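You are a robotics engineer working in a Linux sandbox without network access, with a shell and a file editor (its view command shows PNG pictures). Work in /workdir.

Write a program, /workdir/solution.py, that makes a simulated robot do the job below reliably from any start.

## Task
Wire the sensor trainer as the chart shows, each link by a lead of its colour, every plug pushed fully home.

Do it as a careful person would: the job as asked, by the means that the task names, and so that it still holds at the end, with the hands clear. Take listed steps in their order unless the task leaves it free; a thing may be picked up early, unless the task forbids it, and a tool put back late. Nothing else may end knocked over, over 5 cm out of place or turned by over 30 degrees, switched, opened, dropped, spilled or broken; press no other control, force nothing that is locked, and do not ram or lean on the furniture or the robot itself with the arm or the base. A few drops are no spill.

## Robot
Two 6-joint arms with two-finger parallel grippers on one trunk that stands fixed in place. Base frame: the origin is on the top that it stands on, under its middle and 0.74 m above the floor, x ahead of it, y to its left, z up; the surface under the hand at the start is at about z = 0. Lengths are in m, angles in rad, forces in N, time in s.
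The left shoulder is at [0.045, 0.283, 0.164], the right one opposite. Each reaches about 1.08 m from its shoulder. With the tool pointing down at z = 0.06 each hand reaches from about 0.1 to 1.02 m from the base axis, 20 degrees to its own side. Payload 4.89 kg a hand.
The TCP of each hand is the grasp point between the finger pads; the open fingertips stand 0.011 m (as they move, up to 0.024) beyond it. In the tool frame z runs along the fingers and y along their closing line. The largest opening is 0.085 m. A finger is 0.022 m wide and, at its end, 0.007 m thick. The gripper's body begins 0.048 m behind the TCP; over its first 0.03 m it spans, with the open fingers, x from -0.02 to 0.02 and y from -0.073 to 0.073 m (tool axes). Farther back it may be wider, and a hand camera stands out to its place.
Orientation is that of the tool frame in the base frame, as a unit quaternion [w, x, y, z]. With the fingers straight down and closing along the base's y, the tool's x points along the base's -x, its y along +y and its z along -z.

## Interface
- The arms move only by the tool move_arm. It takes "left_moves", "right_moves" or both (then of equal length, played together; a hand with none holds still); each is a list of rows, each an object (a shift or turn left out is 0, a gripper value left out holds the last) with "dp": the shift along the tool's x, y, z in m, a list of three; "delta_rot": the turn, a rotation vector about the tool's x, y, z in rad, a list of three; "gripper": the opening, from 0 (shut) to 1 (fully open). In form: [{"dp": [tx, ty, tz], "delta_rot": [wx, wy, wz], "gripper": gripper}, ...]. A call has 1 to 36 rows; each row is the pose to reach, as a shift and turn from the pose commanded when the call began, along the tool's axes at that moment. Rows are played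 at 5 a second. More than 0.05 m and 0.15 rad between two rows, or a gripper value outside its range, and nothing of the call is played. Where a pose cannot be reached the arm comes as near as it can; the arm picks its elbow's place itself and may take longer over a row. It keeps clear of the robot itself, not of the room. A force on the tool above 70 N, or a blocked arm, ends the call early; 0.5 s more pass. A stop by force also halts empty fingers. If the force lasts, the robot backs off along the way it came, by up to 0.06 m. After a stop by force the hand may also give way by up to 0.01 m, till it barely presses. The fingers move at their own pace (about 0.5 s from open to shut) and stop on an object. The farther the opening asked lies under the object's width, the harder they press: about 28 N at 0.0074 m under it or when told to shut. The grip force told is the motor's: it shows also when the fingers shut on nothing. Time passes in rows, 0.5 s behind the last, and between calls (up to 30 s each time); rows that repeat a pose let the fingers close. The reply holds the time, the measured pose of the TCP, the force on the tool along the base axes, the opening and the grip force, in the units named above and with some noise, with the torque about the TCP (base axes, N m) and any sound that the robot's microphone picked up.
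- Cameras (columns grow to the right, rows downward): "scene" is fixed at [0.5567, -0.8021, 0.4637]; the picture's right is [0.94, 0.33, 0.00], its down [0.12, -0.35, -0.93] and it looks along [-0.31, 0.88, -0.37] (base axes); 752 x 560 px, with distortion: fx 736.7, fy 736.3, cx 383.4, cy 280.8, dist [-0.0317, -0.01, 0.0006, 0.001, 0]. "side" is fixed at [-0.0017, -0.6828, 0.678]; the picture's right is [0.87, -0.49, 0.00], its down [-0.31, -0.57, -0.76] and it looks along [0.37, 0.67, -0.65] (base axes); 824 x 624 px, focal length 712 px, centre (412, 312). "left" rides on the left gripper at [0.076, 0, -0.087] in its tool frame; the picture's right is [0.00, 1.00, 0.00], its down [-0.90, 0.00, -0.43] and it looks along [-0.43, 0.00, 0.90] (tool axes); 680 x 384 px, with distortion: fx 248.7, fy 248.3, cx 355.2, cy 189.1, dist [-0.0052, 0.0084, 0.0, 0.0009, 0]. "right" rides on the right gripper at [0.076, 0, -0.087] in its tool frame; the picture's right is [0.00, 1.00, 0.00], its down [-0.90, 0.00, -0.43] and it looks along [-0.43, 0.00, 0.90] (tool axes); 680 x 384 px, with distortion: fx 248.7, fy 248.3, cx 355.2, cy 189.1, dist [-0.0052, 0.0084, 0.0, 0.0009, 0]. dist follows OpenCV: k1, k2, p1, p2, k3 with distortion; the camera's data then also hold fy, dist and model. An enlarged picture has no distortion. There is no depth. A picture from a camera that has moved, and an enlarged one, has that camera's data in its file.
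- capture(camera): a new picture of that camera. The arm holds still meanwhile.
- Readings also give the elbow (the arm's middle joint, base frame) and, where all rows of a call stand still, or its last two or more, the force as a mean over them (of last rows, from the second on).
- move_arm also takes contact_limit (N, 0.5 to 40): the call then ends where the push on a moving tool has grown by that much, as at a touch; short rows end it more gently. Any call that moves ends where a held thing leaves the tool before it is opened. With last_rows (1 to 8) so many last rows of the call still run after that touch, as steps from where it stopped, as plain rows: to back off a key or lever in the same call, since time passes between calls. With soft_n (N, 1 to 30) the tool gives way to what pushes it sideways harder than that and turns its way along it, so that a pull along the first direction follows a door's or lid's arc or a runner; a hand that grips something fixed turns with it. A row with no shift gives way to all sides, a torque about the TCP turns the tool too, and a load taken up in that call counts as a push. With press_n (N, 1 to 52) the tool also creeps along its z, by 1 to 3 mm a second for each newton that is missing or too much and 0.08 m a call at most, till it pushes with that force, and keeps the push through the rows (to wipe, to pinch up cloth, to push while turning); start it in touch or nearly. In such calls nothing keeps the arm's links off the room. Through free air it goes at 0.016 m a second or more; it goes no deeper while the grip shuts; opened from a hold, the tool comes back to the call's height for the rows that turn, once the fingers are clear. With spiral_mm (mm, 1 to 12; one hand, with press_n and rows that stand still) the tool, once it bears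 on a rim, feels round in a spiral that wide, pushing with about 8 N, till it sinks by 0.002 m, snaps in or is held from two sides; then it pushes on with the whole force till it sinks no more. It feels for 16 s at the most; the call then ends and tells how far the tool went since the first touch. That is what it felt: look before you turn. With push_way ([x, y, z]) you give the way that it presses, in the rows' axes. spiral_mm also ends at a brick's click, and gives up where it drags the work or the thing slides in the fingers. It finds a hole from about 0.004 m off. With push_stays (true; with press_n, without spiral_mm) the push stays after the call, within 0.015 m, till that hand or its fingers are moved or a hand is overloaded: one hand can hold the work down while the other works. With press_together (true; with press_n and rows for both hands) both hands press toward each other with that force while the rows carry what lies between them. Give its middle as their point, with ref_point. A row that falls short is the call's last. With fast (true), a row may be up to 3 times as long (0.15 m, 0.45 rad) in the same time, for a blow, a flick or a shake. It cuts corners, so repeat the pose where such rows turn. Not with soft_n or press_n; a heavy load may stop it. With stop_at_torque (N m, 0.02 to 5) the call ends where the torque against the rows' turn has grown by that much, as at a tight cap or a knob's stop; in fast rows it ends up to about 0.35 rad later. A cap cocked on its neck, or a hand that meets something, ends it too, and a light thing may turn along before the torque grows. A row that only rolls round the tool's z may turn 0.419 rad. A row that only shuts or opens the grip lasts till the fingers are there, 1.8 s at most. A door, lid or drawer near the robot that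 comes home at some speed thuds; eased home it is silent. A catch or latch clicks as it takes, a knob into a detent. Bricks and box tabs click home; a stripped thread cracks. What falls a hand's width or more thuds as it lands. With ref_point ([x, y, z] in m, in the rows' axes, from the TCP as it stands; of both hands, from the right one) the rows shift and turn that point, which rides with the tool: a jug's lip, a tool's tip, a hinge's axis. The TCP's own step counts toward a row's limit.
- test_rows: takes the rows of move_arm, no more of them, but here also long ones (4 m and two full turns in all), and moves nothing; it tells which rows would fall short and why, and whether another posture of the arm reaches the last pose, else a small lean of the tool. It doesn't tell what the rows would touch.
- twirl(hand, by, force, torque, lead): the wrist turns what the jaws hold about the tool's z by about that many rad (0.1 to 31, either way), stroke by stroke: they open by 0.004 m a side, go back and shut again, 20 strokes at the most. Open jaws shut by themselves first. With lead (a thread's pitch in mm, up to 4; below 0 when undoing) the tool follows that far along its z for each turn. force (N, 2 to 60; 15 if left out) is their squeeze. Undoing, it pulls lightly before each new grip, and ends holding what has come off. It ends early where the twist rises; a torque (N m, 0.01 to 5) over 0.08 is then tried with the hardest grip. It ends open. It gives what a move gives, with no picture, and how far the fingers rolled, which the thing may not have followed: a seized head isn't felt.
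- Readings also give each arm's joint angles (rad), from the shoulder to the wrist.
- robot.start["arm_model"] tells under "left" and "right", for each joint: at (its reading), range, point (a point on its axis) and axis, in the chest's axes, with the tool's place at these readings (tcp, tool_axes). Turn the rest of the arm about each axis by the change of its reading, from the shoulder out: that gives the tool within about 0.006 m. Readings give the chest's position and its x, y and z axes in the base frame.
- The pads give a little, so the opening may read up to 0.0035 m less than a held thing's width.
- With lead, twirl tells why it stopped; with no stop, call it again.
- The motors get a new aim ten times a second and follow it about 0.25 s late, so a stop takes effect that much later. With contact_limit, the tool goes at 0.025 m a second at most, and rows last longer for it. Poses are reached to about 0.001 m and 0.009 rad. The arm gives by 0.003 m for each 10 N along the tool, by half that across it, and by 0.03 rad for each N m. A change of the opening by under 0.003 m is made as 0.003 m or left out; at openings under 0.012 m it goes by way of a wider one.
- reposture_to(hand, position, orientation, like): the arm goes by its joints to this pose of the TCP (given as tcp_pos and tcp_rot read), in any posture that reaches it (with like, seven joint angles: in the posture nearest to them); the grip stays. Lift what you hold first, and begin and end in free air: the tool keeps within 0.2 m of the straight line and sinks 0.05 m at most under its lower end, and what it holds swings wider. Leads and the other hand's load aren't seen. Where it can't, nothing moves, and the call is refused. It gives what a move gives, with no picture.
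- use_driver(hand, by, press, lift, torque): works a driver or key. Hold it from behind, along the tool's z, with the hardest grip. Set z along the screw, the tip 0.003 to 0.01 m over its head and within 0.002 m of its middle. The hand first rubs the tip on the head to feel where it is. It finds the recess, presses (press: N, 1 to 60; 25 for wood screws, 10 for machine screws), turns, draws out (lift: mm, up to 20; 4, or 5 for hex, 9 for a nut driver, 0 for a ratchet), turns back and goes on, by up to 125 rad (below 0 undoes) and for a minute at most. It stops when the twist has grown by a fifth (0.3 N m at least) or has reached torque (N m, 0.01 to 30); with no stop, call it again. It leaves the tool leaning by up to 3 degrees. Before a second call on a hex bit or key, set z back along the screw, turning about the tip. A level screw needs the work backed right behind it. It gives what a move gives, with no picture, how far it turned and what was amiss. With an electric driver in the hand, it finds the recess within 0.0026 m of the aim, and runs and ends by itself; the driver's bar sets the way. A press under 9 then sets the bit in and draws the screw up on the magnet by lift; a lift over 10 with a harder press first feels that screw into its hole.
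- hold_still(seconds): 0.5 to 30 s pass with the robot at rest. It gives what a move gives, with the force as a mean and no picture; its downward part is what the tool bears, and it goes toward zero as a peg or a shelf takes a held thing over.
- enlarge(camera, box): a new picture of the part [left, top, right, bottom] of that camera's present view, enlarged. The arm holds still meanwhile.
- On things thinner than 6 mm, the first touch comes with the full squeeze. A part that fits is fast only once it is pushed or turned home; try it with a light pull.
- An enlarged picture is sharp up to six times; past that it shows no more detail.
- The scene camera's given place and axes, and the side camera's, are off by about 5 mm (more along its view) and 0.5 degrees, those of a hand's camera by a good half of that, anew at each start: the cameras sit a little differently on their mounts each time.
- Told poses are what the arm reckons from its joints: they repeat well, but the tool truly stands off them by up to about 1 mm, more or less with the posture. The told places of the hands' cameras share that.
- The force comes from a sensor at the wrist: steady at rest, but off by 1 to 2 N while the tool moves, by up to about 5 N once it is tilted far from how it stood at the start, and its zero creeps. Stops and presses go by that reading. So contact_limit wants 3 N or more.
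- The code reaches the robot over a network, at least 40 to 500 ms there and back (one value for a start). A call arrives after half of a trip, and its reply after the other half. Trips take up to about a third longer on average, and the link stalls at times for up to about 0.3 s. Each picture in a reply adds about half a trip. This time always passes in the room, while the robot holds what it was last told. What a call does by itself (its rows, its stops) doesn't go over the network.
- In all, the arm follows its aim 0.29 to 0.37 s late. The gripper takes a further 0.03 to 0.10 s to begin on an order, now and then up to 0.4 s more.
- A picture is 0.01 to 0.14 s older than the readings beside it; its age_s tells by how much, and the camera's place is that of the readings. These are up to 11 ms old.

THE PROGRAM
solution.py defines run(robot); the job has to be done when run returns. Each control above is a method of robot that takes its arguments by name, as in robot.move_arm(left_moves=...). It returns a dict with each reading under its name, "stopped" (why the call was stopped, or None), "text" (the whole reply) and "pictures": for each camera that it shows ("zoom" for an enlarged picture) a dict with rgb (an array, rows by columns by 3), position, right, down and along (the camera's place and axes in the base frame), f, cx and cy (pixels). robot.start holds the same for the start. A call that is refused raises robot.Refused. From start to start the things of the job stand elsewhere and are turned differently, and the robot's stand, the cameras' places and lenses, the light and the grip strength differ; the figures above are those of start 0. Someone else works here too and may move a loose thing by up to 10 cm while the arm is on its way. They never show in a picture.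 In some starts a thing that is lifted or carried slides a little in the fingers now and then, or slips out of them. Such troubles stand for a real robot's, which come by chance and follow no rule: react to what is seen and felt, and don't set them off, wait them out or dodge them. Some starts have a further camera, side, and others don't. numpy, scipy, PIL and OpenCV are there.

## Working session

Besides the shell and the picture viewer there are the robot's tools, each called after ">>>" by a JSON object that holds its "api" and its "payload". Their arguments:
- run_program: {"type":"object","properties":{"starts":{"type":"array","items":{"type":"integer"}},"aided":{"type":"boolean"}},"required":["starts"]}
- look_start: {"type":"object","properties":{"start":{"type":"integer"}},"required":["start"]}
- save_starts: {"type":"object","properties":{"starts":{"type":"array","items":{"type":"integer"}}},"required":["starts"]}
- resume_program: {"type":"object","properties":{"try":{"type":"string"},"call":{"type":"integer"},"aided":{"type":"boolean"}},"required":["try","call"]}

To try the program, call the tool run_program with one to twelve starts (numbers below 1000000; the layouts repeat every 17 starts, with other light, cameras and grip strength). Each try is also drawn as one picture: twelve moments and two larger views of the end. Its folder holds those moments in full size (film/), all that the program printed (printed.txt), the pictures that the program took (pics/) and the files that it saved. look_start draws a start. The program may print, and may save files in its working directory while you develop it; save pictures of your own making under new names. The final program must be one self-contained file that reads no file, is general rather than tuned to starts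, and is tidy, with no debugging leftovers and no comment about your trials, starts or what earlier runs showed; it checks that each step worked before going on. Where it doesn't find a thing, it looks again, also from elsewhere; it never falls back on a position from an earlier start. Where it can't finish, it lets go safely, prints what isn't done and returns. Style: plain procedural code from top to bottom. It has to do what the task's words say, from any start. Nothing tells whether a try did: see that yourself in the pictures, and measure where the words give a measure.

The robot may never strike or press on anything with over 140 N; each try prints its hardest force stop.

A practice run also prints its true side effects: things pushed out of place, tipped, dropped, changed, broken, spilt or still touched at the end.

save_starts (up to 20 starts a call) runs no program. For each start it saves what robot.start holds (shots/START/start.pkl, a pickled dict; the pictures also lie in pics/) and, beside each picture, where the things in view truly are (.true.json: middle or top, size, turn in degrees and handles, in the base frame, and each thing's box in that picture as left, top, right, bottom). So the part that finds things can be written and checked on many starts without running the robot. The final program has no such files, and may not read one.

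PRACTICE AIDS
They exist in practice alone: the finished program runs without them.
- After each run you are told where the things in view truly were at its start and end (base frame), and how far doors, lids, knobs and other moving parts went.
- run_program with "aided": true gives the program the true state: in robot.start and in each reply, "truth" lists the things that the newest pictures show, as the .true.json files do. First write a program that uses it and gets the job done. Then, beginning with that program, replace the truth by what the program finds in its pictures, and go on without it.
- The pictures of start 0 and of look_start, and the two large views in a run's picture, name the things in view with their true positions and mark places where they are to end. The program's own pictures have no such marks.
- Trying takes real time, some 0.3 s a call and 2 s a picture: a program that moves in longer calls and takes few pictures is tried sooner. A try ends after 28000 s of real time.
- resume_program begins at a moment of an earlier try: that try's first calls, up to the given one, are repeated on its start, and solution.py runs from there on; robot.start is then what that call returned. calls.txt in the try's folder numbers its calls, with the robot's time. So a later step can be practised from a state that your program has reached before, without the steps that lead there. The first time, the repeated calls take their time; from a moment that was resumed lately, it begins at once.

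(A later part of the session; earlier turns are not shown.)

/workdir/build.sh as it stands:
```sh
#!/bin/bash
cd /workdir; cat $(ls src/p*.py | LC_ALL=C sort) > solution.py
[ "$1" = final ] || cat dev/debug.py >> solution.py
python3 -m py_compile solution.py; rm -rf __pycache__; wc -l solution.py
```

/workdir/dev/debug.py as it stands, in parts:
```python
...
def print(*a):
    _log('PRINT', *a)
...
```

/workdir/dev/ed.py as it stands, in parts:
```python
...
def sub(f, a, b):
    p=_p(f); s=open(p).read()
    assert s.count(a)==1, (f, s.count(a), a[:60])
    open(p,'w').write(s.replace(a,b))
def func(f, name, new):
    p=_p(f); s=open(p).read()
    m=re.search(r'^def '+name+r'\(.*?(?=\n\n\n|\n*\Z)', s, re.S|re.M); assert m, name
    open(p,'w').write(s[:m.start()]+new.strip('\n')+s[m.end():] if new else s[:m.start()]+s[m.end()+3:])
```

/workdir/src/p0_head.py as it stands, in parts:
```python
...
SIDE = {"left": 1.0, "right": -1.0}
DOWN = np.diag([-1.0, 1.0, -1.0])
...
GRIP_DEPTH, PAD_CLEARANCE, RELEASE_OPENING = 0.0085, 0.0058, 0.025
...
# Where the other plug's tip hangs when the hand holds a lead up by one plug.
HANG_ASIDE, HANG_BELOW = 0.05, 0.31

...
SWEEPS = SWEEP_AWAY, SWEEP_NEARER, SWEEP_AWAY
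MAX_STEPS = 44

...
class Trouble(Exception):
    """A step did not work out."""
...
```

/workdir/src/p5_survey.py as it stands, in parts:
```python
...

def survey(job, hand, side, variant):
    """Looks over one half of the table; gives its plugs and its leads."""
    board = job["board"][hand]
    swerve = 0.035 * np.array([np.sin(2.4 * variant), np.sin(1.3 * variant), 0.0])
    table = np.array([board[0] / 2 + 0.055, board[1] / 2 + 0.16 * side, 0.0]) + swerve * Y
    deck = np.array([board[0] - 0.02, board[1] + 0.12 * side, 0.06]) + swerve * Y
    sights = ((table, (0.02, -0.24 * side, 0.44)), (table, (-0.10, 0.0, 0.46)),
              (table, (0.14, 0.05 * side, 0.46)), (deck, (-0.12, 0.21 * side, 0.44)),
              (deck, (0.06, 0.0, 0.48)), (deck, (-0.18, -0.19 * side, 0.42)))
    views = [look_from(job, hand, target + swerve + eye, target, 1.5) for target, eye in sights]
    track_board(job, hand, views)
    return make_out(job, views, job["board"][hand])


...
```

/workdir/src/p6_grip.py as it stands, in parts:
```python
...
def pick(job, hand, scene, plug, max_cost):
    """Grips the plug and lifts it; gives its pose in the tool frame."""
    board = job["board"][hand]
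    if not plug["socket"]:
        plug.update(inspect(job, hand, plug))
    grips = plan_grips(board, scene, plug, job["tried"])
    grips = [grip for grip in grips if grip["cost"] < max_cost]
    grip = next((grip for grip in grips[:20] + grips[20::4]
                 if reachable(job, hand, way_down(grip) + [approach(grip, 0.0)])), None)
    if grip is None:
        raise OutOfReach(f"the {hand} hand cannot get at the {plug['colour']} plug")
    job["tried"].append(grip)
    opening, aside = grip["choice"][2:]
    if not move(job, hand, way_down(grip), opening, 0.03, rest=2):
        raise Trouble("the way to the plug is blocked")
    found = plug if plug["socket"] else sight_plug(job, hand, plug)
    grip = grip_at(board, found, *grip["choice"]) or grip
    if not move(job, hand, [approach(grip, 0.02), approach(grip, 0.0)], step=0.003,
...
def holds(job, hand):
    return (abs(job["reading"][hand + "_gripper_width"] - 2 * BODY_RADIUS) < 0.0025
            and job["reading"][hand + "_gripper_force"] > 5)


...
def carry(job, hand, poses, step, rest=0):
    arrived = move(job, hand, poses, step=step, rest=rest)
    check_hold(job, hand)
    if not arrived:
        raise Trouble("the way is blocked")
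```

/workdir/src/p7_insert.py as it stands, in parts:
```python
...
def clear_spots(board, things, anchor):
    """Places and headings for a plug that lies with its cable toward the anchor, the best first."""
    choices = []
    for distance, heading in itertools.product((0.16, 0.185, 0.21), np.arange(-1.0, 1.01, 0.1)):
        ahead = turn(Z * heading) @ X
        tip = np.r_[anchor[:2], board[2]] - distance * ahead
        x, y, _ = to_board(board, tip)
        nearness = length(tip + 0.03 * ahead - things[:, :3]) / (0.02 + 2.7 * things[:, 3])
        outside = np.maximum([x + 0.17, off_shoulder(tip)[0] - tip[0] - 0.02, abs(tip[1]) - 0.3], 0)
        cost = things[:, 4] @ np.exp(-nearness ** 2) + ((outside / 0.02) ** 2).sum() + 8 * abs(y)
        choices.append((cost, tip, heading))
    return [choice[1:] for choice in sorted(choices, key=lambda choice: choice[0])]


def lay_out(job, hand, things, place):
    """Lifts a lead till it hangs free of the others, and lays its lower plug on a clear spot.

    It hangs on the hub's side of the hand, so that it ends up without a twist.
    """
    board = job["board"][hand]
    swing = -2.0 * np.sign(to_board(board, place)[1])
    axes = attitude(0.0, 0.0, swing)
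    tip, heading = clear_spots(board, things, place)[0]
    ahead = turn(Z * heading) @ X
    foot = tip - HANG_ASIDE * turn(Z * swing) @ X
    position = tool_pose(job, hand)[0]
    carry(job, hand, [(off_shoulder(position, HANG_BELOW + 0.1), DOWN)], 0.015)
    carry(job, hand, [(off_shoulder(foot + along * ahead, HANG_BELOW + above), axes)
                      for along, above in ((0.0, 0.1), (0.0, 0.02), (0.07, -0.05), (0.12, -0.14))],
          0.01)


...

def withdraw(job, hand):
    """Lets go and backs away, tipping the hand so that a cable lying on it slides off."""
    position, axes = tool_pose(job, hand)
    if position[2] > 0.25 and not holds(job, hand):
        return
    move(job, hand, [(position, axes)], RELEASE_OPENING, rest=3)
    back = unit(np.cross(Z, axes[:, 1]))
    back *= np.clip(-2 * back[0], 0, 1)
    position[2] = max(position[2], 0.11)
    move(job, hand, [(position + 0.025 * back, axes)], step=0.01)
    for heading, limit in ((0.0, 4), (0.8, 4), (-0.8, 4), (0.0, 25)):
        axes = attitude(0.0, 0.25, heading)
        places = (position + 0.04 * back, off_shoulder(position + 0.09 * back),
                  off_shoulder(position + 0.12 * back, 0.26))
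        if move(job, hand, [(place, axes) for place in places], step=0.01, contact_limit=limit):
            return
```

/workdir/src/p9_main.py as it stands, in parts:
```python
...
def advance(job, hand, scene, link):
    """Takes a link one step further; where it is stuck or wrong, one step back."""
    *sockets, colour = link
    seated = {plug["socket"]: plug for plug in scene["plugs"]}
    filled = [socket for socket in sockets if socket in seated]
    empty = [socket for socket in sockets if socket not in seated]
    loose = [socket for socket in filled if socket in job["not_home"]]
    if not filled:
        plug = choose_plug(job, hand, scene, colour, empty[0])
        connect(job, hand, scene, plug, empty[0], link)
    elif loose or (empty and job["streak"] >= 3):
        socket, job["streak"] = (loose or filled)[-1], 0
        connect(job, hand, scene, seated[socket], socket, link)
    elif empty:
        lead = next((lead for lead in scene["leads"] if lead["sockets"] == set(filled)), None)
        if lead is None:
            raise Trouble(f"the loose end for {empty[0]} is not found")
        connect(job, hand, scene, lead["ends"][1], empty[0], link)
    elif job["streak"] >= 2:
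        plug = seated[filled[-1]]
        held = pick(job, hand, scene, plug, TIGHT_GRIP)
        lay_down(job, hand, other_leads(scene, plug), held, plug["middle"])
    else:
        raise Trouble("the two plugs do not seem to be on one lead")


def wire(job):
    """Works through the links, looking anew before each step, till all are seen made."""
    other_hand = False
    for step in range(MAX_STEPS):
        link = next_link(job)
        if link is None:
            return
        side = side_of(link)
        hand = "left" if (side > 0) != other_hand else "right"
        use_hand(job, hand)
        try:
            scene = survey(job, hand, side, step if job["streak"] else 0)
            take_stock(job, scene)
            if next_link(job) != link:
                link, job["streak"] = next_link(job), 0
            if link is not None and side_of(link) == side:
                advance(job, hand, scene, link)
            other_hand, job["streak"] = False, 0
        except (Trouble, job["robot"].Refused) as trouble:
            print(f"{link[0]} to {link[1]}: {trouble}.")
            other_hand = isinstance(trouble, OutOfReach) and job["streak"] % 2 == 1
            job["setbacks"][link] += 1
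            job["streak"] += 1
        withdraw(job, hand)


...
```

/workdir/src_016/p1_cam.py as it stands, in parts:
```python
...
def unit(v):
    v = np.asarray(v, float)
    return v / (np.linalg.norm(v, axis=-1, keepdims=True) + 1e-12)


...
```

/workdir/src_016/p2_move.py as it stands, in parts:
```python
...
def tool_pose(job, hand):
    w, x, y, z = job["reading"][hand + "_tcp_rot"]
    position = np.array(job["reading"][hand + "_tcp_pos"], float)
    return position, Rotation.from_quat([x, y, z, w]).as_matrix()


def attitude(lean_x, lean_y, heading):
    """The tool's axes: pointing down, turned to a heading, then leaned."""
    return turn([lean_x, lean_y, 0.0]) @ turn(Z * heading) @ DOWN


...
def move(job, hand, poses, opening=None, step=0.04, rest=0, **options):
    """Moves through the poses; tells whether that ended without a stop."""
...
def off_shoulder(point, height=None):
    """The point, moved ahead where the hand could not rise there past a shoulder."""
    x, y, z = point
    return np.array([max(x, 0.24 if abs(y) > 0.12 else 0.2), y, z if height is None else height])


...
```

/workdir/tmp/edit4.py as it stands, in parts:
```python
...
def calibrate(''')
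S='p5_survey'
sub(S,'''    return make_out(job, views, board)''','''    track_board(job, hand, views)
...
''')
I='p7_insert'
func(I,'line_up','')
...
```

```bash
cd /workdir && cat dev/debug.py; cat dev/ed.py; ls runs; ls runs/020; cat exp.sh
```

```text
# ======== development wrappers
import pickle as _pk, time as _tm, builtins as _bi
_L = open('log.txt', 'w'); _D = {'n': 0, 'calls': 0, 't': 0, 'truth': None}
def _log(*a):
    _bi.print(f"[{_D['calls']} {_D['t']:.0f}s]", *a, file=_L); _L.flush()
def print(*a):
    _log('PRINT', *a)
def _mm(v): return np.round(np.asarray(v) * 1000, 1).tolist()
def _desc(p):
    c = along_plug(p, 0.023); t = ''
    tr = [t for t in (_D['truth'] or []) if 'plug' in t['name'] and 'centre' in t and length(c - t['centre']) < 0.015]
    if tr:
        tr = min(tr, key=lambda t: length(c - t['centre'])); t = f" TRUE err {_mm(c - tr['centre'])} hd {tr.get('yaw', -90) + 90:.0f} tilt {tr.get('tilt')}"
    return f"{p['colour']} {p['socket'] or ''} {np.round(c*1000).astype(int).tolist()} hd {np.degrees(np.arctan2(-p['axis'][1], -p['axis'][0])):.0f} tilt {np.degrees(np.arccos(-p['axis'][2])):.0f} lk {np.round(p['likeness'], 2).tolist()}" + t
def _wrap(name):
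    def deco(g):
        f = globals()[name]
        globals()[name] = lambda *a, **k: g(f, *a, **k)
    return deco
def _draw(scene, name):
    ims = []
    for v in scene['views']:
        im = v['rgb'][..., ::-1].copy(); im[::4, ::4][v['open'][::4, ::4] < 0.5] = (0, 0, 255)
        for k, l in enumerate(scene['leads']):
            for q in project(v, l['cable'])[::2]: cv2.circle(im, tuple(int(x) for x in q.round()), 1, [(0, 255, 0), (255, 0, 255), (255, 255, 0)][k % 3], -1)
        for k, p in enumerate(scene['plugs']):
            q = project(v, along_plug(p, np.array([0, 0.045]))).round().astype(int)
            cv2.line(im, tuple(q[0].tolist()), tuple(q[1].tolist()), (255, 255, 255), 1); cv2.putText(im, str(k), tuple((q[0] + [4, -2]).tolist()), 0, 0.4, (255, 255, 255))
        ims.append(im)
    cv2.imwrite(name, np.vstack([np.hstack(ims[:2]), np.hstack(ims[2:4]), np.hstack(ims[4:6])]))
@_wrap('make_out')
def _(f, job, views, board):
    sc = f(job, views, board); _D['n'] += 1; hand = job['hand']; sc['views'] = views
    _log('SURVEY', _D['n'], hand)
    for i, p in enumerate(sc['plugs']): _log('   plug', i, _desc(p))
    ix = lambda p: [i for i, q in enumerate(sc['plugs']) if q is p][0]
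    _log('  leads', [(ix(l['ends'][0]), ix(l['ends'][1]), round(float(l['cost']), 1), len(l['cable']) * 5 - 5) for l in sc['leads']])
    _draw(sc, f"sv{_D['n']:02d}.jpg")
    keys = ('rgb', 'eye', 'axes', 'f', 'centre', 'dist')
    _pk.dump({'hand': hand, 'job': {k: v for k, v in job.items() if k not in ('robot', 'reading')}, 'truth': _D['truth'],
              'plugs': sc['plugs'], 'leads': sc['leads'], 'views': [dict({k: v[k] for k in keys}, open=np.packbits(v['open'] > 0.5, 1)) for v in sc['views']]}, open(f"sv{_D['n']:02d}.pkl", 'wb'))
    return sc
@_wrap('inspect')
def _(f, job, hand, plug):
    _log('TARGET', _desc(plug)); r = f(job, hand, plug); _log('  inspect', _desc(r)); return r
@_wrap('plan_grips')
def _(f, board, scene, plug, *a, **k):
    t = _tm.process_time(); r = f(board, scene, plug, *a, **k)
    _log('   grips', _mm(plug['middle']), [(np.round(g['choice'], 3).tolist(), round(float(g['cost']), 1)) for g in r[:1]], f'{_tm.process_time()-t:.1f}s'); return r
@_wrap('make_plug')
def _(f, ev, *a):
    r = f(ev, *a)
    if len(ev) < 3: _log('  look', len(ev), _desc(r))
    return r
@_wrap('reachable')
def _(f, *a):
    r = f(*a)
    if not r: _log('   unreachable', _D['test'][:200].replace('\n', ' | '))
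    return r
@_wrap('pick')
def _(f, job, hand, *a, **k):
    r = f(job, hand, *a, **k); _log('  picked tip', _mm(along_plug(r, 0.0)), 'w', job['reading'][hand + '_gripper_width'], job['reading'][hand + '_gripper_force']); return r
@_wrap('choose_heading')
def _(f, *a):
    r = f(*a); _log('  heading', round(r, 2)); return r
@_wrap('fit_held')
def _(f, view, held):
    _D['view'] = view; return f(view, held)
@_wrap('measure_held')
def _(f, job, hand, held):
    r = f(job, hand, held)
    _pk.dump({'view': _D['view'], 'held': {k: held[k] for k in ('middle', 'axis', 'colour')}, 'fit': r, 'pose': tool_pose(job, hand), 'truth': _D['truth'], 'board': job['board'][hand], 'hand': hand}, open(f"held{_D['calls']:04d}.pkl", 'wb'))
    _log("  held slip", _mm((r['middle'] - held['middle']) @ np.array([Y, held['axis'], np.cross(Y, held['axis'])]).T), round(np.degrees(slant_of(r) - slant_of(held)), 1), 'slant', round(slant_of(r), 2), _desc(in_base(r, *tool_pose(job, hand)))); return r
@_wrap('nudge')
def _(f, job, hand, shift, *a, **k):
    p = tool_pose(job, hand)[0]; F = np.array(job['reading'][hand + '_wrist_force']); r = f(job, hand, shift, *a, **k)
    if shift[2] < 0: _log('   nudge', _mm(shift[2]), 'went', _mm(tool_pose(job, hand)[0] - p), 'dF', np.round(job['reading'][hand + '_wrist_force'] - F, 1).tolist(), 'T', job['reading'][hand + '_torque'])
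    return r
@_wrap('push_home')
def _(f, job, hand, held, place, *a):
    r = f(job, hand, held, place, *a); _log('  HOME' if r else '  NOT HOME', 'depth', _mm(tip_depth(job, hand, held, place)), 'xy', _mm((along_plug(in_base(held, *tool_pose(job, hand)), 0.005) - place)[:2]), 'F', job['reading'][hand + '_wrist_force']); return r
@_wrap('connect')
def _(f, *a):
    _log('CONNECT', a[-2], 'REPLUG' if a[-3]['socket'] else ''); return f(*a)
@_wrap('clear_spots')
def _(f, *a):
    r = f(*a); _log('  SPOT', _mm(r[0][0]), round(r[0][1], 2)); return r
@_wrap('track_board')
def _(f, job, hand, views):
    b = job['board'][hand]; f(job, hand, views)
    if b is not job['board'][hand]: _log('PRINT BOARD MOVED', _mm(job['board'][hand] - b))
_FILM = True
def _shot(job, tag):
    R = job['robot']; v = as_view(R.start['pictures']['scene']); q = project(v, np.array([0.33, -0.12, 0.2])); w = 260
    box = [int(max(q[0] - w, 0)), int(max(q[1] - w, 0)), int(min(q[0] + w, 752)), int(min(q[1] + w, 560))]
    cv2.imwrite(f"x_{_D['calls']:04d}.png", R.enlarge(camera='scene', box=box)['pictures']['zoom']['rgb'][..., ::-1])
    _log('  SHOT', _mm(tool_pose(job, job['hand'])[0]), [(t['name'][:1], _mm(t['centre']), t.get('tilt')) for t in _D['truth'] or [] if 'plug' in t['name'] and 'centre' in t and t['centre'][2] > 0.013 and abs(t['centre'][2] - 0.054) > 0.0011])
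@_wrap('carry')
def _(f, job, hand, poses, *a):
    if not _D.get('film'): return f(job, hand, poses, *a)
    for p in poses: f(job, hand, [p], *a); _shot(job, '')
@_wrap('lay_out')
def _(f, *a):
    _D['film'] = _FILM
    try: return f(*a)
    finally: _D['film'] = False
@_wrap('lay_down')
def _(f, *a):
    _log('  LAY DOWN'); return f(*a)
@_wrap('read_chart')
def _(f, *a):
    r = f(*a); _log('CHART', r); return r
@_wrap('run')
def _(f, robot):
    def hook(name):
        g = getattr(robot, name)
        def h(**k):
            r = g(**k); _D['calls'] += 1; _D['t'] = r.get('time_s', _D['t'])
            if name in ('capture', 'enlarge'): _D['truth'] = r.get('truth')
            if name == 'test_rows': _D['test'] = r['text']
            if name == 'move_arm':
                x = [l for l in r['text'].split('\n') if not l.startswith(('left_', 'right_', 'chest', 'time_s', 'stops so far')) and 'joints allow' not in l]
                if x: _log('   >>', ' | '.join(x).split('; the commanded')[0][:200], _mm(r[[h for h in SIDE if h + '_moves' in k][0] + '_tcp_pos']))
            return r
        setattr(robot, name, h)
    for n in ('move_arm', 'capture', 'enlarge', 'test_rows'): hook(n)
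    t = _tm.time()
    try: f(robot)
    except Exception:
        import traceback; _log(traceback.format_exc()); raise
    _log('real', round(_tm.time() - t))
import re
def _p(f):
    if not f.endswith('.py'): f+='.py'
    return '/workdir/'+(f if '/' in f else 'src/'+f)
def sub(f, a, b):
    p=_p(f); s=open(p).read()
    assert s.count(a)==1, (f, s.count(a), a[:60])
    open(p,'w').write(s.replace(a,b))
def func(f, name, new):
    p=_p(f); s=open(p).read()
    m=re.search(r'^def '+name+r'\(.*?(?=\n\n\n|\n*\Z)', s, re.S|re.M); assert m, name
    open(p,'w').write(s[:m.start()]+new.strip('\n')+s[m.end():] if new else s[:m.start()]+s[m.end()+3:])
002_start0
003_start0
004_start0
005_start0
006_start0
008_start0
008_start1
008_start5
009_start10
009_start11
009_start13
009_start15
009_start2
009_start4
009_start6
009_start7
009_start9
010_start0
011_start0
011_start12
011_start14
011_start4
012_start0
012_start1
012_start10
012_start2
012_start3
012_start5
012_start6
012_start7
012_start8
012_start9
013_start10
014_start9
015_start7
016_start16
016_start17
016_start18
016_start21
016_start23
016_start25
016_start28
016_start29
016_start30
016_start31
016_start32
017_start18
018_start18
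019_start18
020_start17
020_start28
020_start30
#!/bin/bash
# exp.sh script.py  : script defines go(job); job is chosen among runs/$RUNS by joint-free match on start pictures
cd /workdir; cat $(ls src/p*.py | LC_ALL=C sort) > solution.py
python3 - "$@" >> solution.py <<'P'
import sys,pickle,base64
jobs={}
for a in sys.argv[2:]:
    r,n,call=a.split(':'); d=pickle.load(open(f'runs/{r}/sv{int(n):02d}.pkl','rb')); j=d['job']
    for h in j['lens']: j['lens'][h]['rgb']=None
    t=[float(l.split()[1]) for l in open(f'runs/{r}/calls.txt') if l.split()[0]==call][0]
    j['name']=a; j['scene']={'plugs':d['plugs'],'leads':d['leads']}
    try: j['held']=dict(pickle.load(open(f'runs/{r}/held{int(call):04d}.pkl','rb'))['held'],socket=None,likeness=[0,0,0])
    except OSError: pass
    jobs[t]=j
print("import pickle as _p, base64 as _b\n_JOBS=_p.loads(_b.b64decode(%r))"%base64.b64encode(pickle.dumps(jobs)))
print(open(sys.argv[1]).read())
print('''
def run(robot):
    job=_JOBS[min(_JOBS,key=lambda t:abs(t-robot.start['time_s']))]
    for h in job['lens']: job['lens'][h]['rgb']=np.zeros((384,680,3),np.uint8)
    job.update(robot=robot,reading=robot.start); go(job)
''')
P
cat dev/debug.py >> solution.py; python3 -m py_compile solution.py; rm -rf __pycache__ls: cannot access 'runs/020': No such file or directory
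```

```bash
cd /workdir && for r in runs/020_start17 runs/020_start28 runs/020_start30; do echo == $r; grep -E "SPOT|SHOT|CONNECT|TARGET|PRINT|grips|>>" $r/log.txt | grep -v "heard: snap" | cut -c1-190 | awk 'NR<=60'; done | cut -c1-175 | head -130
```

```text
== runs/020_start17
[46 71s]    grips [112.4, -214.9, 7.7] [([0.8, 0.0, 0.027, 0.0], 0.2)] 0.1s
[46 71s]    grips [116.4, -163.1, 7.7] [([0.8, 0.0, 0.027, 0.0], 0.2)] 0.1s
[46 71s] CONNECT SUPPLY 
[46 71s] TARGET red  [106, -215, 8] hd -3 tilt 90 lk [0.4, 0.17, 0.77]
[50 93s]    grips [111.8, -215.3, 7.7] [([0.8, 0.0, 0.027, 0.0], 0.2)] 0.1s
[56 106s]   SPOT [243.3, -301.1, 0.2] 0.1
[58 111s]   SHOT [239.7, -215.5, 409.4] []
[60 115s]   SHOT [264.8, -346.3, 410.2] []
[62 117s]   SHOT [264.2, -345.8, 329.5] []
[64 120s]   SHOT [333.5, -340.0, 259.7] []
[66 123s]   SHOT [383.1, -334.1, 170.3] []
[94 173s] CONNECT 24 V 
[94 173s] TARGET red  [336, -254, 14] hd 11 tilt 59 lk [0.46, 0.15, 0.83]
[98 195s]    grips [341.4, -253.3, 17.0] [([0.8, 0.0, 0.027, 0.0], 0.0)] 0.3s
[115 234s]    >> stopped in row 19 (right hand): the force on the tool changed by as much as was asked [368.6, -100.9, 153.3]
[128 260s]    grips [213.4, -82.8, 7.7] [([0.8, 0.0, 0.027, 0.0], 0.2)] 0.1s
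[128 260s]    grips [197.9, -135.4, 7.9] [([0.8, 0.0, 0.027, 0.0], 0.1)] 0.1s
[128 260s]    grips [194.1, -250.0, 7.7] [([0.8, 0.0, 0.021, 0.0], 1.0)] 0.1s
[128 260s]    grips [193.7, -212.9, 7.7] [([0.8, 0.0, 0.027, 0.0], 0.2)] 0.1s
[128 260s] CONNECT BUZZER 
[128 260s] TARGET blue  [188, -215, 8] hd 24 tilt 90 lk [0.51, 0.16, 0.76] TRUE err [-0.0, 0.6, -0.3] hd 23 tilt 90
[132 283s]    grips [193.5, -212.8, 7.7] [([0.8, 0.0, 0.027, 0.0], 0.2)] 0.1s
[138 295s]   SPOT [242.4, -224.6, 0.2] -0.0
[140 300s]   SHOT [239.9, -208.3, 409.8] [('b', [239.0, -208.0, 385.0], 45), ('b', [312.0, -194.0, 105.0], 5)]
[142 304s]   SHOT [263.0, -270.4, 410.5] [('b', [263.0, -271.0, 385.0], 45), ('b', [230.0, -218.0, 102.0], 5)]
[144 306s]   SHOT [263.3, -269.8, 330.1] [('b', [263.0, -270.0, 305.0], 45), ('b', [234.0, -213.0, 23.0], 4)]
[146 309s]   SHOT [332.9, -270.1, 259.8] [('b', [333.0, -271.0, 234.0], 45), ('b', [243.0, -201.0, 19.0], 43)]
[148 312s]   SHOT [383.3, -269.7, 169.8] [('b', [383.0, -270.0, 144.0], 45)]
[172 360s] CONNECT OUT 2 
[172 360s] TARGET blue  [334, -199, 9] hd -4 tilt 81 lk [0.62, 0.17, 0.75] TRUE err [-0.5, 1.1, 0.3] hd 142 tilt 80
[176 383s]    grips [340.3, -199.5, 9.9] [([0.9, 0.17, 0.027, 0.0], 0.6)] 0.1s
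[193 422s]    >> stopped in row 17 (right hand): the force on the tool changed by as much as was asked [373.2, -54.3, 122.3]
[206 447s]    grips [213.4, -82.4, 7.7] [([0.8, 0.0, 0.027, 0.0], 0.2)] 0.1s
[206 447s]    grips [197.8, -135.3, 7.7] [([0.8, 0.0, 0.027, 0.0], 0.2)] 0.1s
[206 447s] CONNECT LAMP 
[206 447s] TARGET blue  [207, -80, 8] hd -19 tilt 90 lk [0.48, 0.13, 0.78] TRUE err [-0.5, 0.6, -0.3] hd -19 tilt 90
[210 470s]    grips [213.5, -82.8, 7.7] [([0.8, 0.0, 0.027, 0.0], 0.2)] 0.1s
[216 482s]   SPOT [257.0, -94.6, 0.2] -0.4
[218 487s]   SHOT [225.9, -86.5, 409.6] [('b', [225.0, -86.0, 385.0], 47), ('b', [311.0, -68.0, 106.0], 5)]
[220 491s]   SHOT [277.7, -140.1, 410.5] [('b', [278.0, -141.0, 386.0], 46), ('b', [243.0, -100.0, 102.0], 7)]
[222 494s]   SHOT [278.1, -140.2, 329.8] [('b', [278.0, -141.0, 305.0], 46), ('b', [254.0, -90.0, 23.0], 6)]
[224 497s]   SHOT [342.2, -168.3, 260.4] [('b', [342.0, -169.0, 236.0], 47), ('b', [254.0, -92.0, 23.0], 1)]
[226 500s]   SHOT [388.1, -186.0, 169.9] [('b', [388.0, -186.0, 145.0], 46)]
[237 528s]    >> stopped in row 15 (right hand): the force on the tool changed by as much as was asked [319.3, -167.1, 112.1]
[250 554s] CONNECT OUT 1 
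[250 554s] TARGET blue  [287, -106, 9] hd -2 tilt 85 lk [0.65, 0.16, 0.76] TRUE err [-0.3, 0.9, -0.3] hd 179 tilt 85
[254 580s]    grips [292.8, -106.6, 8.5] [([1.0, 0.0, 0.027, 0.0], 0.4)] 0.1s
[271 616s]    >> stopped in row 10 (right hand): the force on the tool changed by as much as was asked [425.2, -10.3, 111.8]
[273 630s] PRINT SUPPLY to 24 V by a red lead: done
[273 630s] PRINT BUZZER to OUT 2 by a blue lead: done
[273 630s] PRINT LAMP to OUT 1 by a blue lead: NOT DONE
[273 630s] PRINT METAL to IN 1 by a yellow lead: NOT DONE
[273 630s] PRINT LIMIT to IN 2 by a yellow lead: NOT DONE
[273 630s] PRINT LIGHT to IN 3 by a yellow lead: NOT DONE
== runs/020_start28
[46 69s]    grips [346.7, -392.6, 7.6] [([0.8, 0.0, 0.027, 0.0], 0.2)] 0.1s
[46 69s]    grips [359.6, -442.5, 7.6] [([0.8, 0.0, 0.027, 0.0], 0.2)] 0.1s
[46 69s] CONNECT SUPPLY 
[46 69s] TARGET red  [341, -394, 8] hd 15 tilt 90 lk [0.73, 0.16, 0.86]
[50 90s]    grips [346.6, -392.3, 7.9] [([0.8, 0.0, 0.027, 0.0], 0.1)] 0.1s
[56 102s]   SPOT [257.2, -211.1, 0.1] -0.4
[58 107s]   SHOT [357.7, -390.5, 409.8] []
[60 111s]   SHOT [278.0, -256.3, 409.4] []
[62 114s]   SHOT [278.6, -256.7, 329.8] []
[64 116s]   SHOT [342.3, -284.1, 260.8] []
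[66 119s]   SHOT [388.0, -303.6, 170.2] []
[94 168s] CONNECT 24 V 
[94 168s] TARGET red  [295, -218, 9] hd -0 tilt 82 lk [0.72, 0.17, 0.85]
[98 192s]    grips [301.6, -218.7, 9.5] [([0.8, 0.0, 0.027, 0.0], 0.0)] 0.1s
[127 248s]    grips [184.9, -136.5, 7.8] [([0.8, 0.0, 0.027, 0.0], 0.1)] 0.1s
[127 248s]    grips [167.6, -87.9, 7.9] [([0.8, 0.0, 0.027, 0.0], 0.1)] 0.1s
[127 248s]    grips [263.9, -140.0, 8.0] [([0.8, 0.0, 0.027, 0.0], 1.6)] 0.1s
[127 248s]    grips [262.1, -88.9, 8.3] [([0.8, 0.0, 0.027, 0.0], 0.0)] 0.1s
[127 248s] CONNECT BUZZER 
[127 248s] TARGET blue  [256, -89, 8] hd 2 tilt 88 lk [0.71, 0.16, 0.76] TRUE err [0.9, -0.1, 0.0] hd 2 tilt 90
[131 273s]    grips [261.8, -89.0, 7.8] [([0.8, 0.0, 0.027, 0.0], 0.1)] 0.1s
[137 284s]   SPOT [257.2, -153.1, 0.1] -0.4
[139 289s]   SHOT [272.4, -89.1, 410.0] [('b', [271.0, -89.0, 385.0], 47), ('b', [335.0, -70.0, 107.0], 9)]
[141 293s]   SHOT [277.9, -198.4, 409.5] [('b', [279.0, -200.0, 384.0], 47), ('b', [228.0, -143.0, 106.0], 8)]
[143 295s]   SHOT [278.2, -198.2, 329.9] [('b', [279.0, -199.0, 305.0], 47), ('b', [255.0, -154.0, 25.0], 8)]
[145 298s]   SHOT [342.4, -225.8, 259.9] [('b', [343.0, -227.0, 234.0], 47), ('b', [313.0, -108.0, 18.0], 45)]
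[147 301s]   SHOT [388.2, -246.0, 170.2] [('b', [389.0, -247.0, 145.0], 47)]
[171 348s] CONNECT OUT 2 
[171 348s] TARGET blue  [380, -7, 8] hd -94 tilt 89 lk [0.66, 0.16, 0.67] TRUE err [0.1, -0.8, 1.3] hd 269 tilt 90
[175 370s]    grips [379.7, -13.0, 7.7] [([1.57, 0.0, 0.023, -0.002], 104.7)] 0.1s
[175 370s] PRINT BUZZER to OUT 2: the right hand cannot get at the blue plug.
[187 384s] CONNECT OUT 2 
[187 384s] TARGET blue  [380, -7, 8] hd -94 tilt 88 lk [0.66, 0.17, 0.65] TRUE err [-0.0, -0.8, 1.2] hd 269 tilt 90
[191 408s]    grips [379.6, -13.0, 7.6] [([1.57, 0.0, 0.023, -0.002], 104.7)] 0.1s
[191 408s] PRINT BUZZER to OUT 2: the right hand cannot get at the blue plug.
[197 419s]    >> left hand out of reach, approached as far as the arm can: row 5 (row 5: joint 3 at its end (1 is at the shoulder); short by 0.009 m and 0.017 rad) [407.5, -20
[199 420s]    >> left hand out of reach, approached as far as the arm can: row 1 (row 1: joint 3 at its end (1 is at the shoulder); short by 0.029 m and 0.122 rad) [405.5, -20
[201 421s]    >> left hand out of reach, approached as far as the arm can: row 1 (row 1: joint 3 at its end (1 is at the shoulder); short by 0.012 m and 0.017 rad) [419.0, -19
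[204 424s] CONNECT OUT 2 
[204 424s] TARGET blue  [381, -8, 9] hd -94 tilt 89 lk [0.44, 0.14, 0.65] TRUE err [1.1, -1.9, 1.7] hd 269 tilt 90
[208 457s]    grips [380.4, -14.1, 8.2] [([1.57, 0.0, 0.023, -0.002], 108.6)] 0.1s
[208 457s] PRINT BUZZER to OUT 2: the left hand cannot get at the blue plug.
[209 460s] PRINT SUPPLY to 24 V by a red lead: done
[209 460s] PRINT BUZZER to OUT 2 by a blue lead: NOT DONE
[209 460s] PRINT LAMP to OUT 1 by a blue lead: NOT DONE
[209 460s] PRINT METAL to IN 1 by a yellow lead: NOT DONE
[209 460s] PRINT LIMIT to IN 2 by a yellow lead: NOT DONE
[209 460s] PRINT LIGHT to IN 3 by a yellow lead: NOT DONE
== runs/020_start30
[46 79s]    grips [111.9, -230.7, 8.1] [([0.8, 0.0, 0.027, 0.0], 0.2)] 0.1s
[46 79s]    grips [122.1, -180.0, 8.1] [([0.8, 0.0, 0.027, 0.0], 0.2)] 0.1s
[46 79s] CONNECT SUPPLY 
[46 79s] TARGET red  [116, -179, 8] hd -11 tilt 90 lk [0.41, 0.16, 0.81]
[50 107s]    grips [121.9, -179.8, 8.1] [([0.8, 0.0, 0.027, 0.0], 0.2)] 0.1s
[56 121s]   SPOT [218.2, -232.7, 0.7] -0.0
[58 126s]   SHOT [238.6, -183.8, 409.6] []
[60 130s]   SHOT [240.7, -277.5, 410.0] []
[62 133s]   SHOT [239.0, -278.6, 330.6] []
[64 136s]   SHOT [308.8, -278.3, 259.0] []
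[66 140s]   SHOT [358.6, -278.5, 170.0] []
[90 191s] CONNECT 24 V 
[90 191s] TARGET red  [276, -230, 8] hd 24 tilt 90 lk [0.65, 0.17, 0.85]
[94 219s]    grips [281.2, -227.3, 8.1] [([0.8, 0.0, 0.027, 0.0], 0.2)] 0.1s
[111 259s]    >> stopped in row 14 (right hand): the force on the tool changed by as much as was asked [381.3, -50.2, 109.5]
[124 286s]    grips [124.0, -84.7, 8.1] [([0.8, 0.0, 0.027, 0.0], 0.2)] 0.1s
[124 286s]    grips [152.8, -42.0, 8.2] [([0.8, 0.0, 0.027, 0.0], 0.2)] 0.1s
[124 286s]    grips [298.6, -158.9, 8.1] [([0.9, 0.0, 0.027, 0.0], 0.3)] 0.1s
[124 286s]    grips [294.9, -107.3, 8.1] [([0.9, 0.0, 0.027, 0.0], 0.3)] 0.1s
[124 286s] CONNECT BUZZER 
[124 286s] TARGET blue  [292, -159, 8] hd 5 tilt 90 lk [0.68, 0.15, 0.76] TRUE err [1.4, 0.6, 0.1] hd 4 tilt 90
[128 316s]    grips [298.1, -159.3, 8.1] [([0.9, 0.0, 0.027, 0.0], 0.3)] 0.1s
[134 328s]   SPOT [267.5, -39.4, 0.7] -0.7
[136 334s]   SHOT [309.3, -157.5, 409.9] [('b', [349.0, -118.0, 122.0], 23), ('b', [307.0, -157.0, 385.0], 52)]
[138 338s]   SHOT [288.7, -84.0, 409.5] [('b', [236.0, -43.0, 117.0], 28), ('b', [290.0, -86.0, 384.0], 52)]
```

```bash
cd /workdir && cat > /tmp/e.py <<'E'
import sys; sys.path.insert(0,'dev')
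from ed import *
sub('p0_head','HANG_ASIDE, HANG_BELOW = 0.05, 0.31','HANG_ASIDE, HANG_BELOW = 0.063, 0.33')
sub('p0_head','MAX_STEPS = 44','MAX_STEPS = 50')
sub('p7_insert','''        cost = things[:, 4] @ np.exp(-nearness ** 2) + ((outside / 0.02) ** 2).sum() + 8 * abs(y)
''','''        cost = things[:, 4] @ np.exp(-nearness ** 2) + ((outside / 0.02) ** 2).sum()
        cost += 5 * abs(y) + 2 * (heading - board[3]) ** 2 - 10 * distance
''')
sub('p7_insert','''    carry(job, hand, [(off_shoulder(position, HANG_BELOW + 0.1), DOWN)], 0.015)
    carry(job, hand, [(off_shoulder(foot + along * ahead, HANG_BELOW + above), axes)
                      for along, above in ((0.0, 0.1), (0.0, 0.02), (0.07, -0.05), (0.12, -0.14))],
          0.01)
''','''    carry(job, hand, [(off_shoulder(position, HANG_BELOW + WAY_OUT[0][1]), DOWN)], 0.015)
    carry(job, hand, [(off_shoulder(foot + along * ahead, HANG_BELOW + above), axes)
                      for along, above in WAY_OUT], 0.01)
'''.replace('WAY_OUT','LAYING'))
sub('p0_head','''HANG_ASIDE, HANG_BELOW = 0.063, 0.33
''','''HANG_ASIDE, HANG_BELOW = 0.063, 0.33
# The hand's way (onward, up) from there that sets this plug down and draws it over flat.
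LAYING = (0.0, 0.08), (0.0, 0.005), (0.03, -0.013), (0.1, -0.045), (0.17, -0.09), (0.19, -0.13)
''')
func('p7_insert','withdraw','''
def withdraw(job, hand):
    """Lets go and backs away, tipping the hand so that a cable lying on it slides off."""
    position, axes = tool_pose(job, hand)
    if position[2] > 0.25 and not holds(job, hand):
        return
    move(job, hand, [(position, axes)], RELEASE_OPENING, rest=3)
    back = unit(np.cross(Z, axes[:, 1]))
    back *= np.clip(-2 * back[0], 0, 1)
    position[2] = max(position[2], 0.11)
    move(job, hand, [(position + 0.025 * back, axes)], step=0.01)
    places = off_shoulder(position + 0.09 * back), off_shoulder(position + 0.12 * back, 0.26)
    for heading, limit in ((0.0, 4), (0.8, 4), (-0.8, 4), (0.0, 25)):
        axes = attitude(0.0, 0.25, heading)
        move(job, hand, [(position + 0.04 * back, axes)], step=0.01, rest=1)
        if move(job, hand, [(place, axes) for place in places], step=0.01, contact_limit=limit):
            return
''')
sub('p6_grip','''    grips = [grip for grip in grips if grip["cost"] < max_cost]
''','''    grips = [grip for grip in grips if grip["cost"] < max_cost]
    if not grips:
        raise Trouble(f"there is no room for the fingers at the {plug['colour']} plug")
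''')
sub('p5_survey','''def survey(job, hand, side, variant):
    """Looks over one half of the table; gives its plugs and its leads."""
    board = job["board"][hand]
''','''def survey(job, hand, variant):
    """Looks over the hand's half of the table; gives its plugs and its leads."""
    board, side = job["board"][hand], SIDE[hand]
''')
sub('p9_main','survey(job, hand, side, step','survey(job, hand, step')
sub('p9_main','(empty and job["streak"] >= 3)','(empty and job["streak"] >= 2)')
sub('p9_main','''            other_hand = isinstance(trouble, OutOfReach) and job["streak"] % 2 == 1
''','''            other_hand = (isinstance(trouble, OutOfReach) and job["streak"] % 2 == 1
                          and not set(link) & set(job["seated"]))
''')
sub('dev/debug.py','_FILM = True','_FILM = False')
E
python3 /tmp/e.py && ./build.sh && python3 -c "
for s in range(33,60): print(s, s%17, end=' | ')"
```

```text
1561 solution.py
33 16 | 34 0 | 35 1 | 36 2 | 37 3 | 38 4 | 39 5 | 40 6 | 41 7 | 42 8 | 43 9 | 44 10 | 45 11 | 46 12 | 47 13 | 48 14 | 49 15 | 50 16 | 51 0 | 52 1 | 53 2 | 54 3 | 55 4 | 56 5 | 57 6 | 58 7 | 59 8 | 
```

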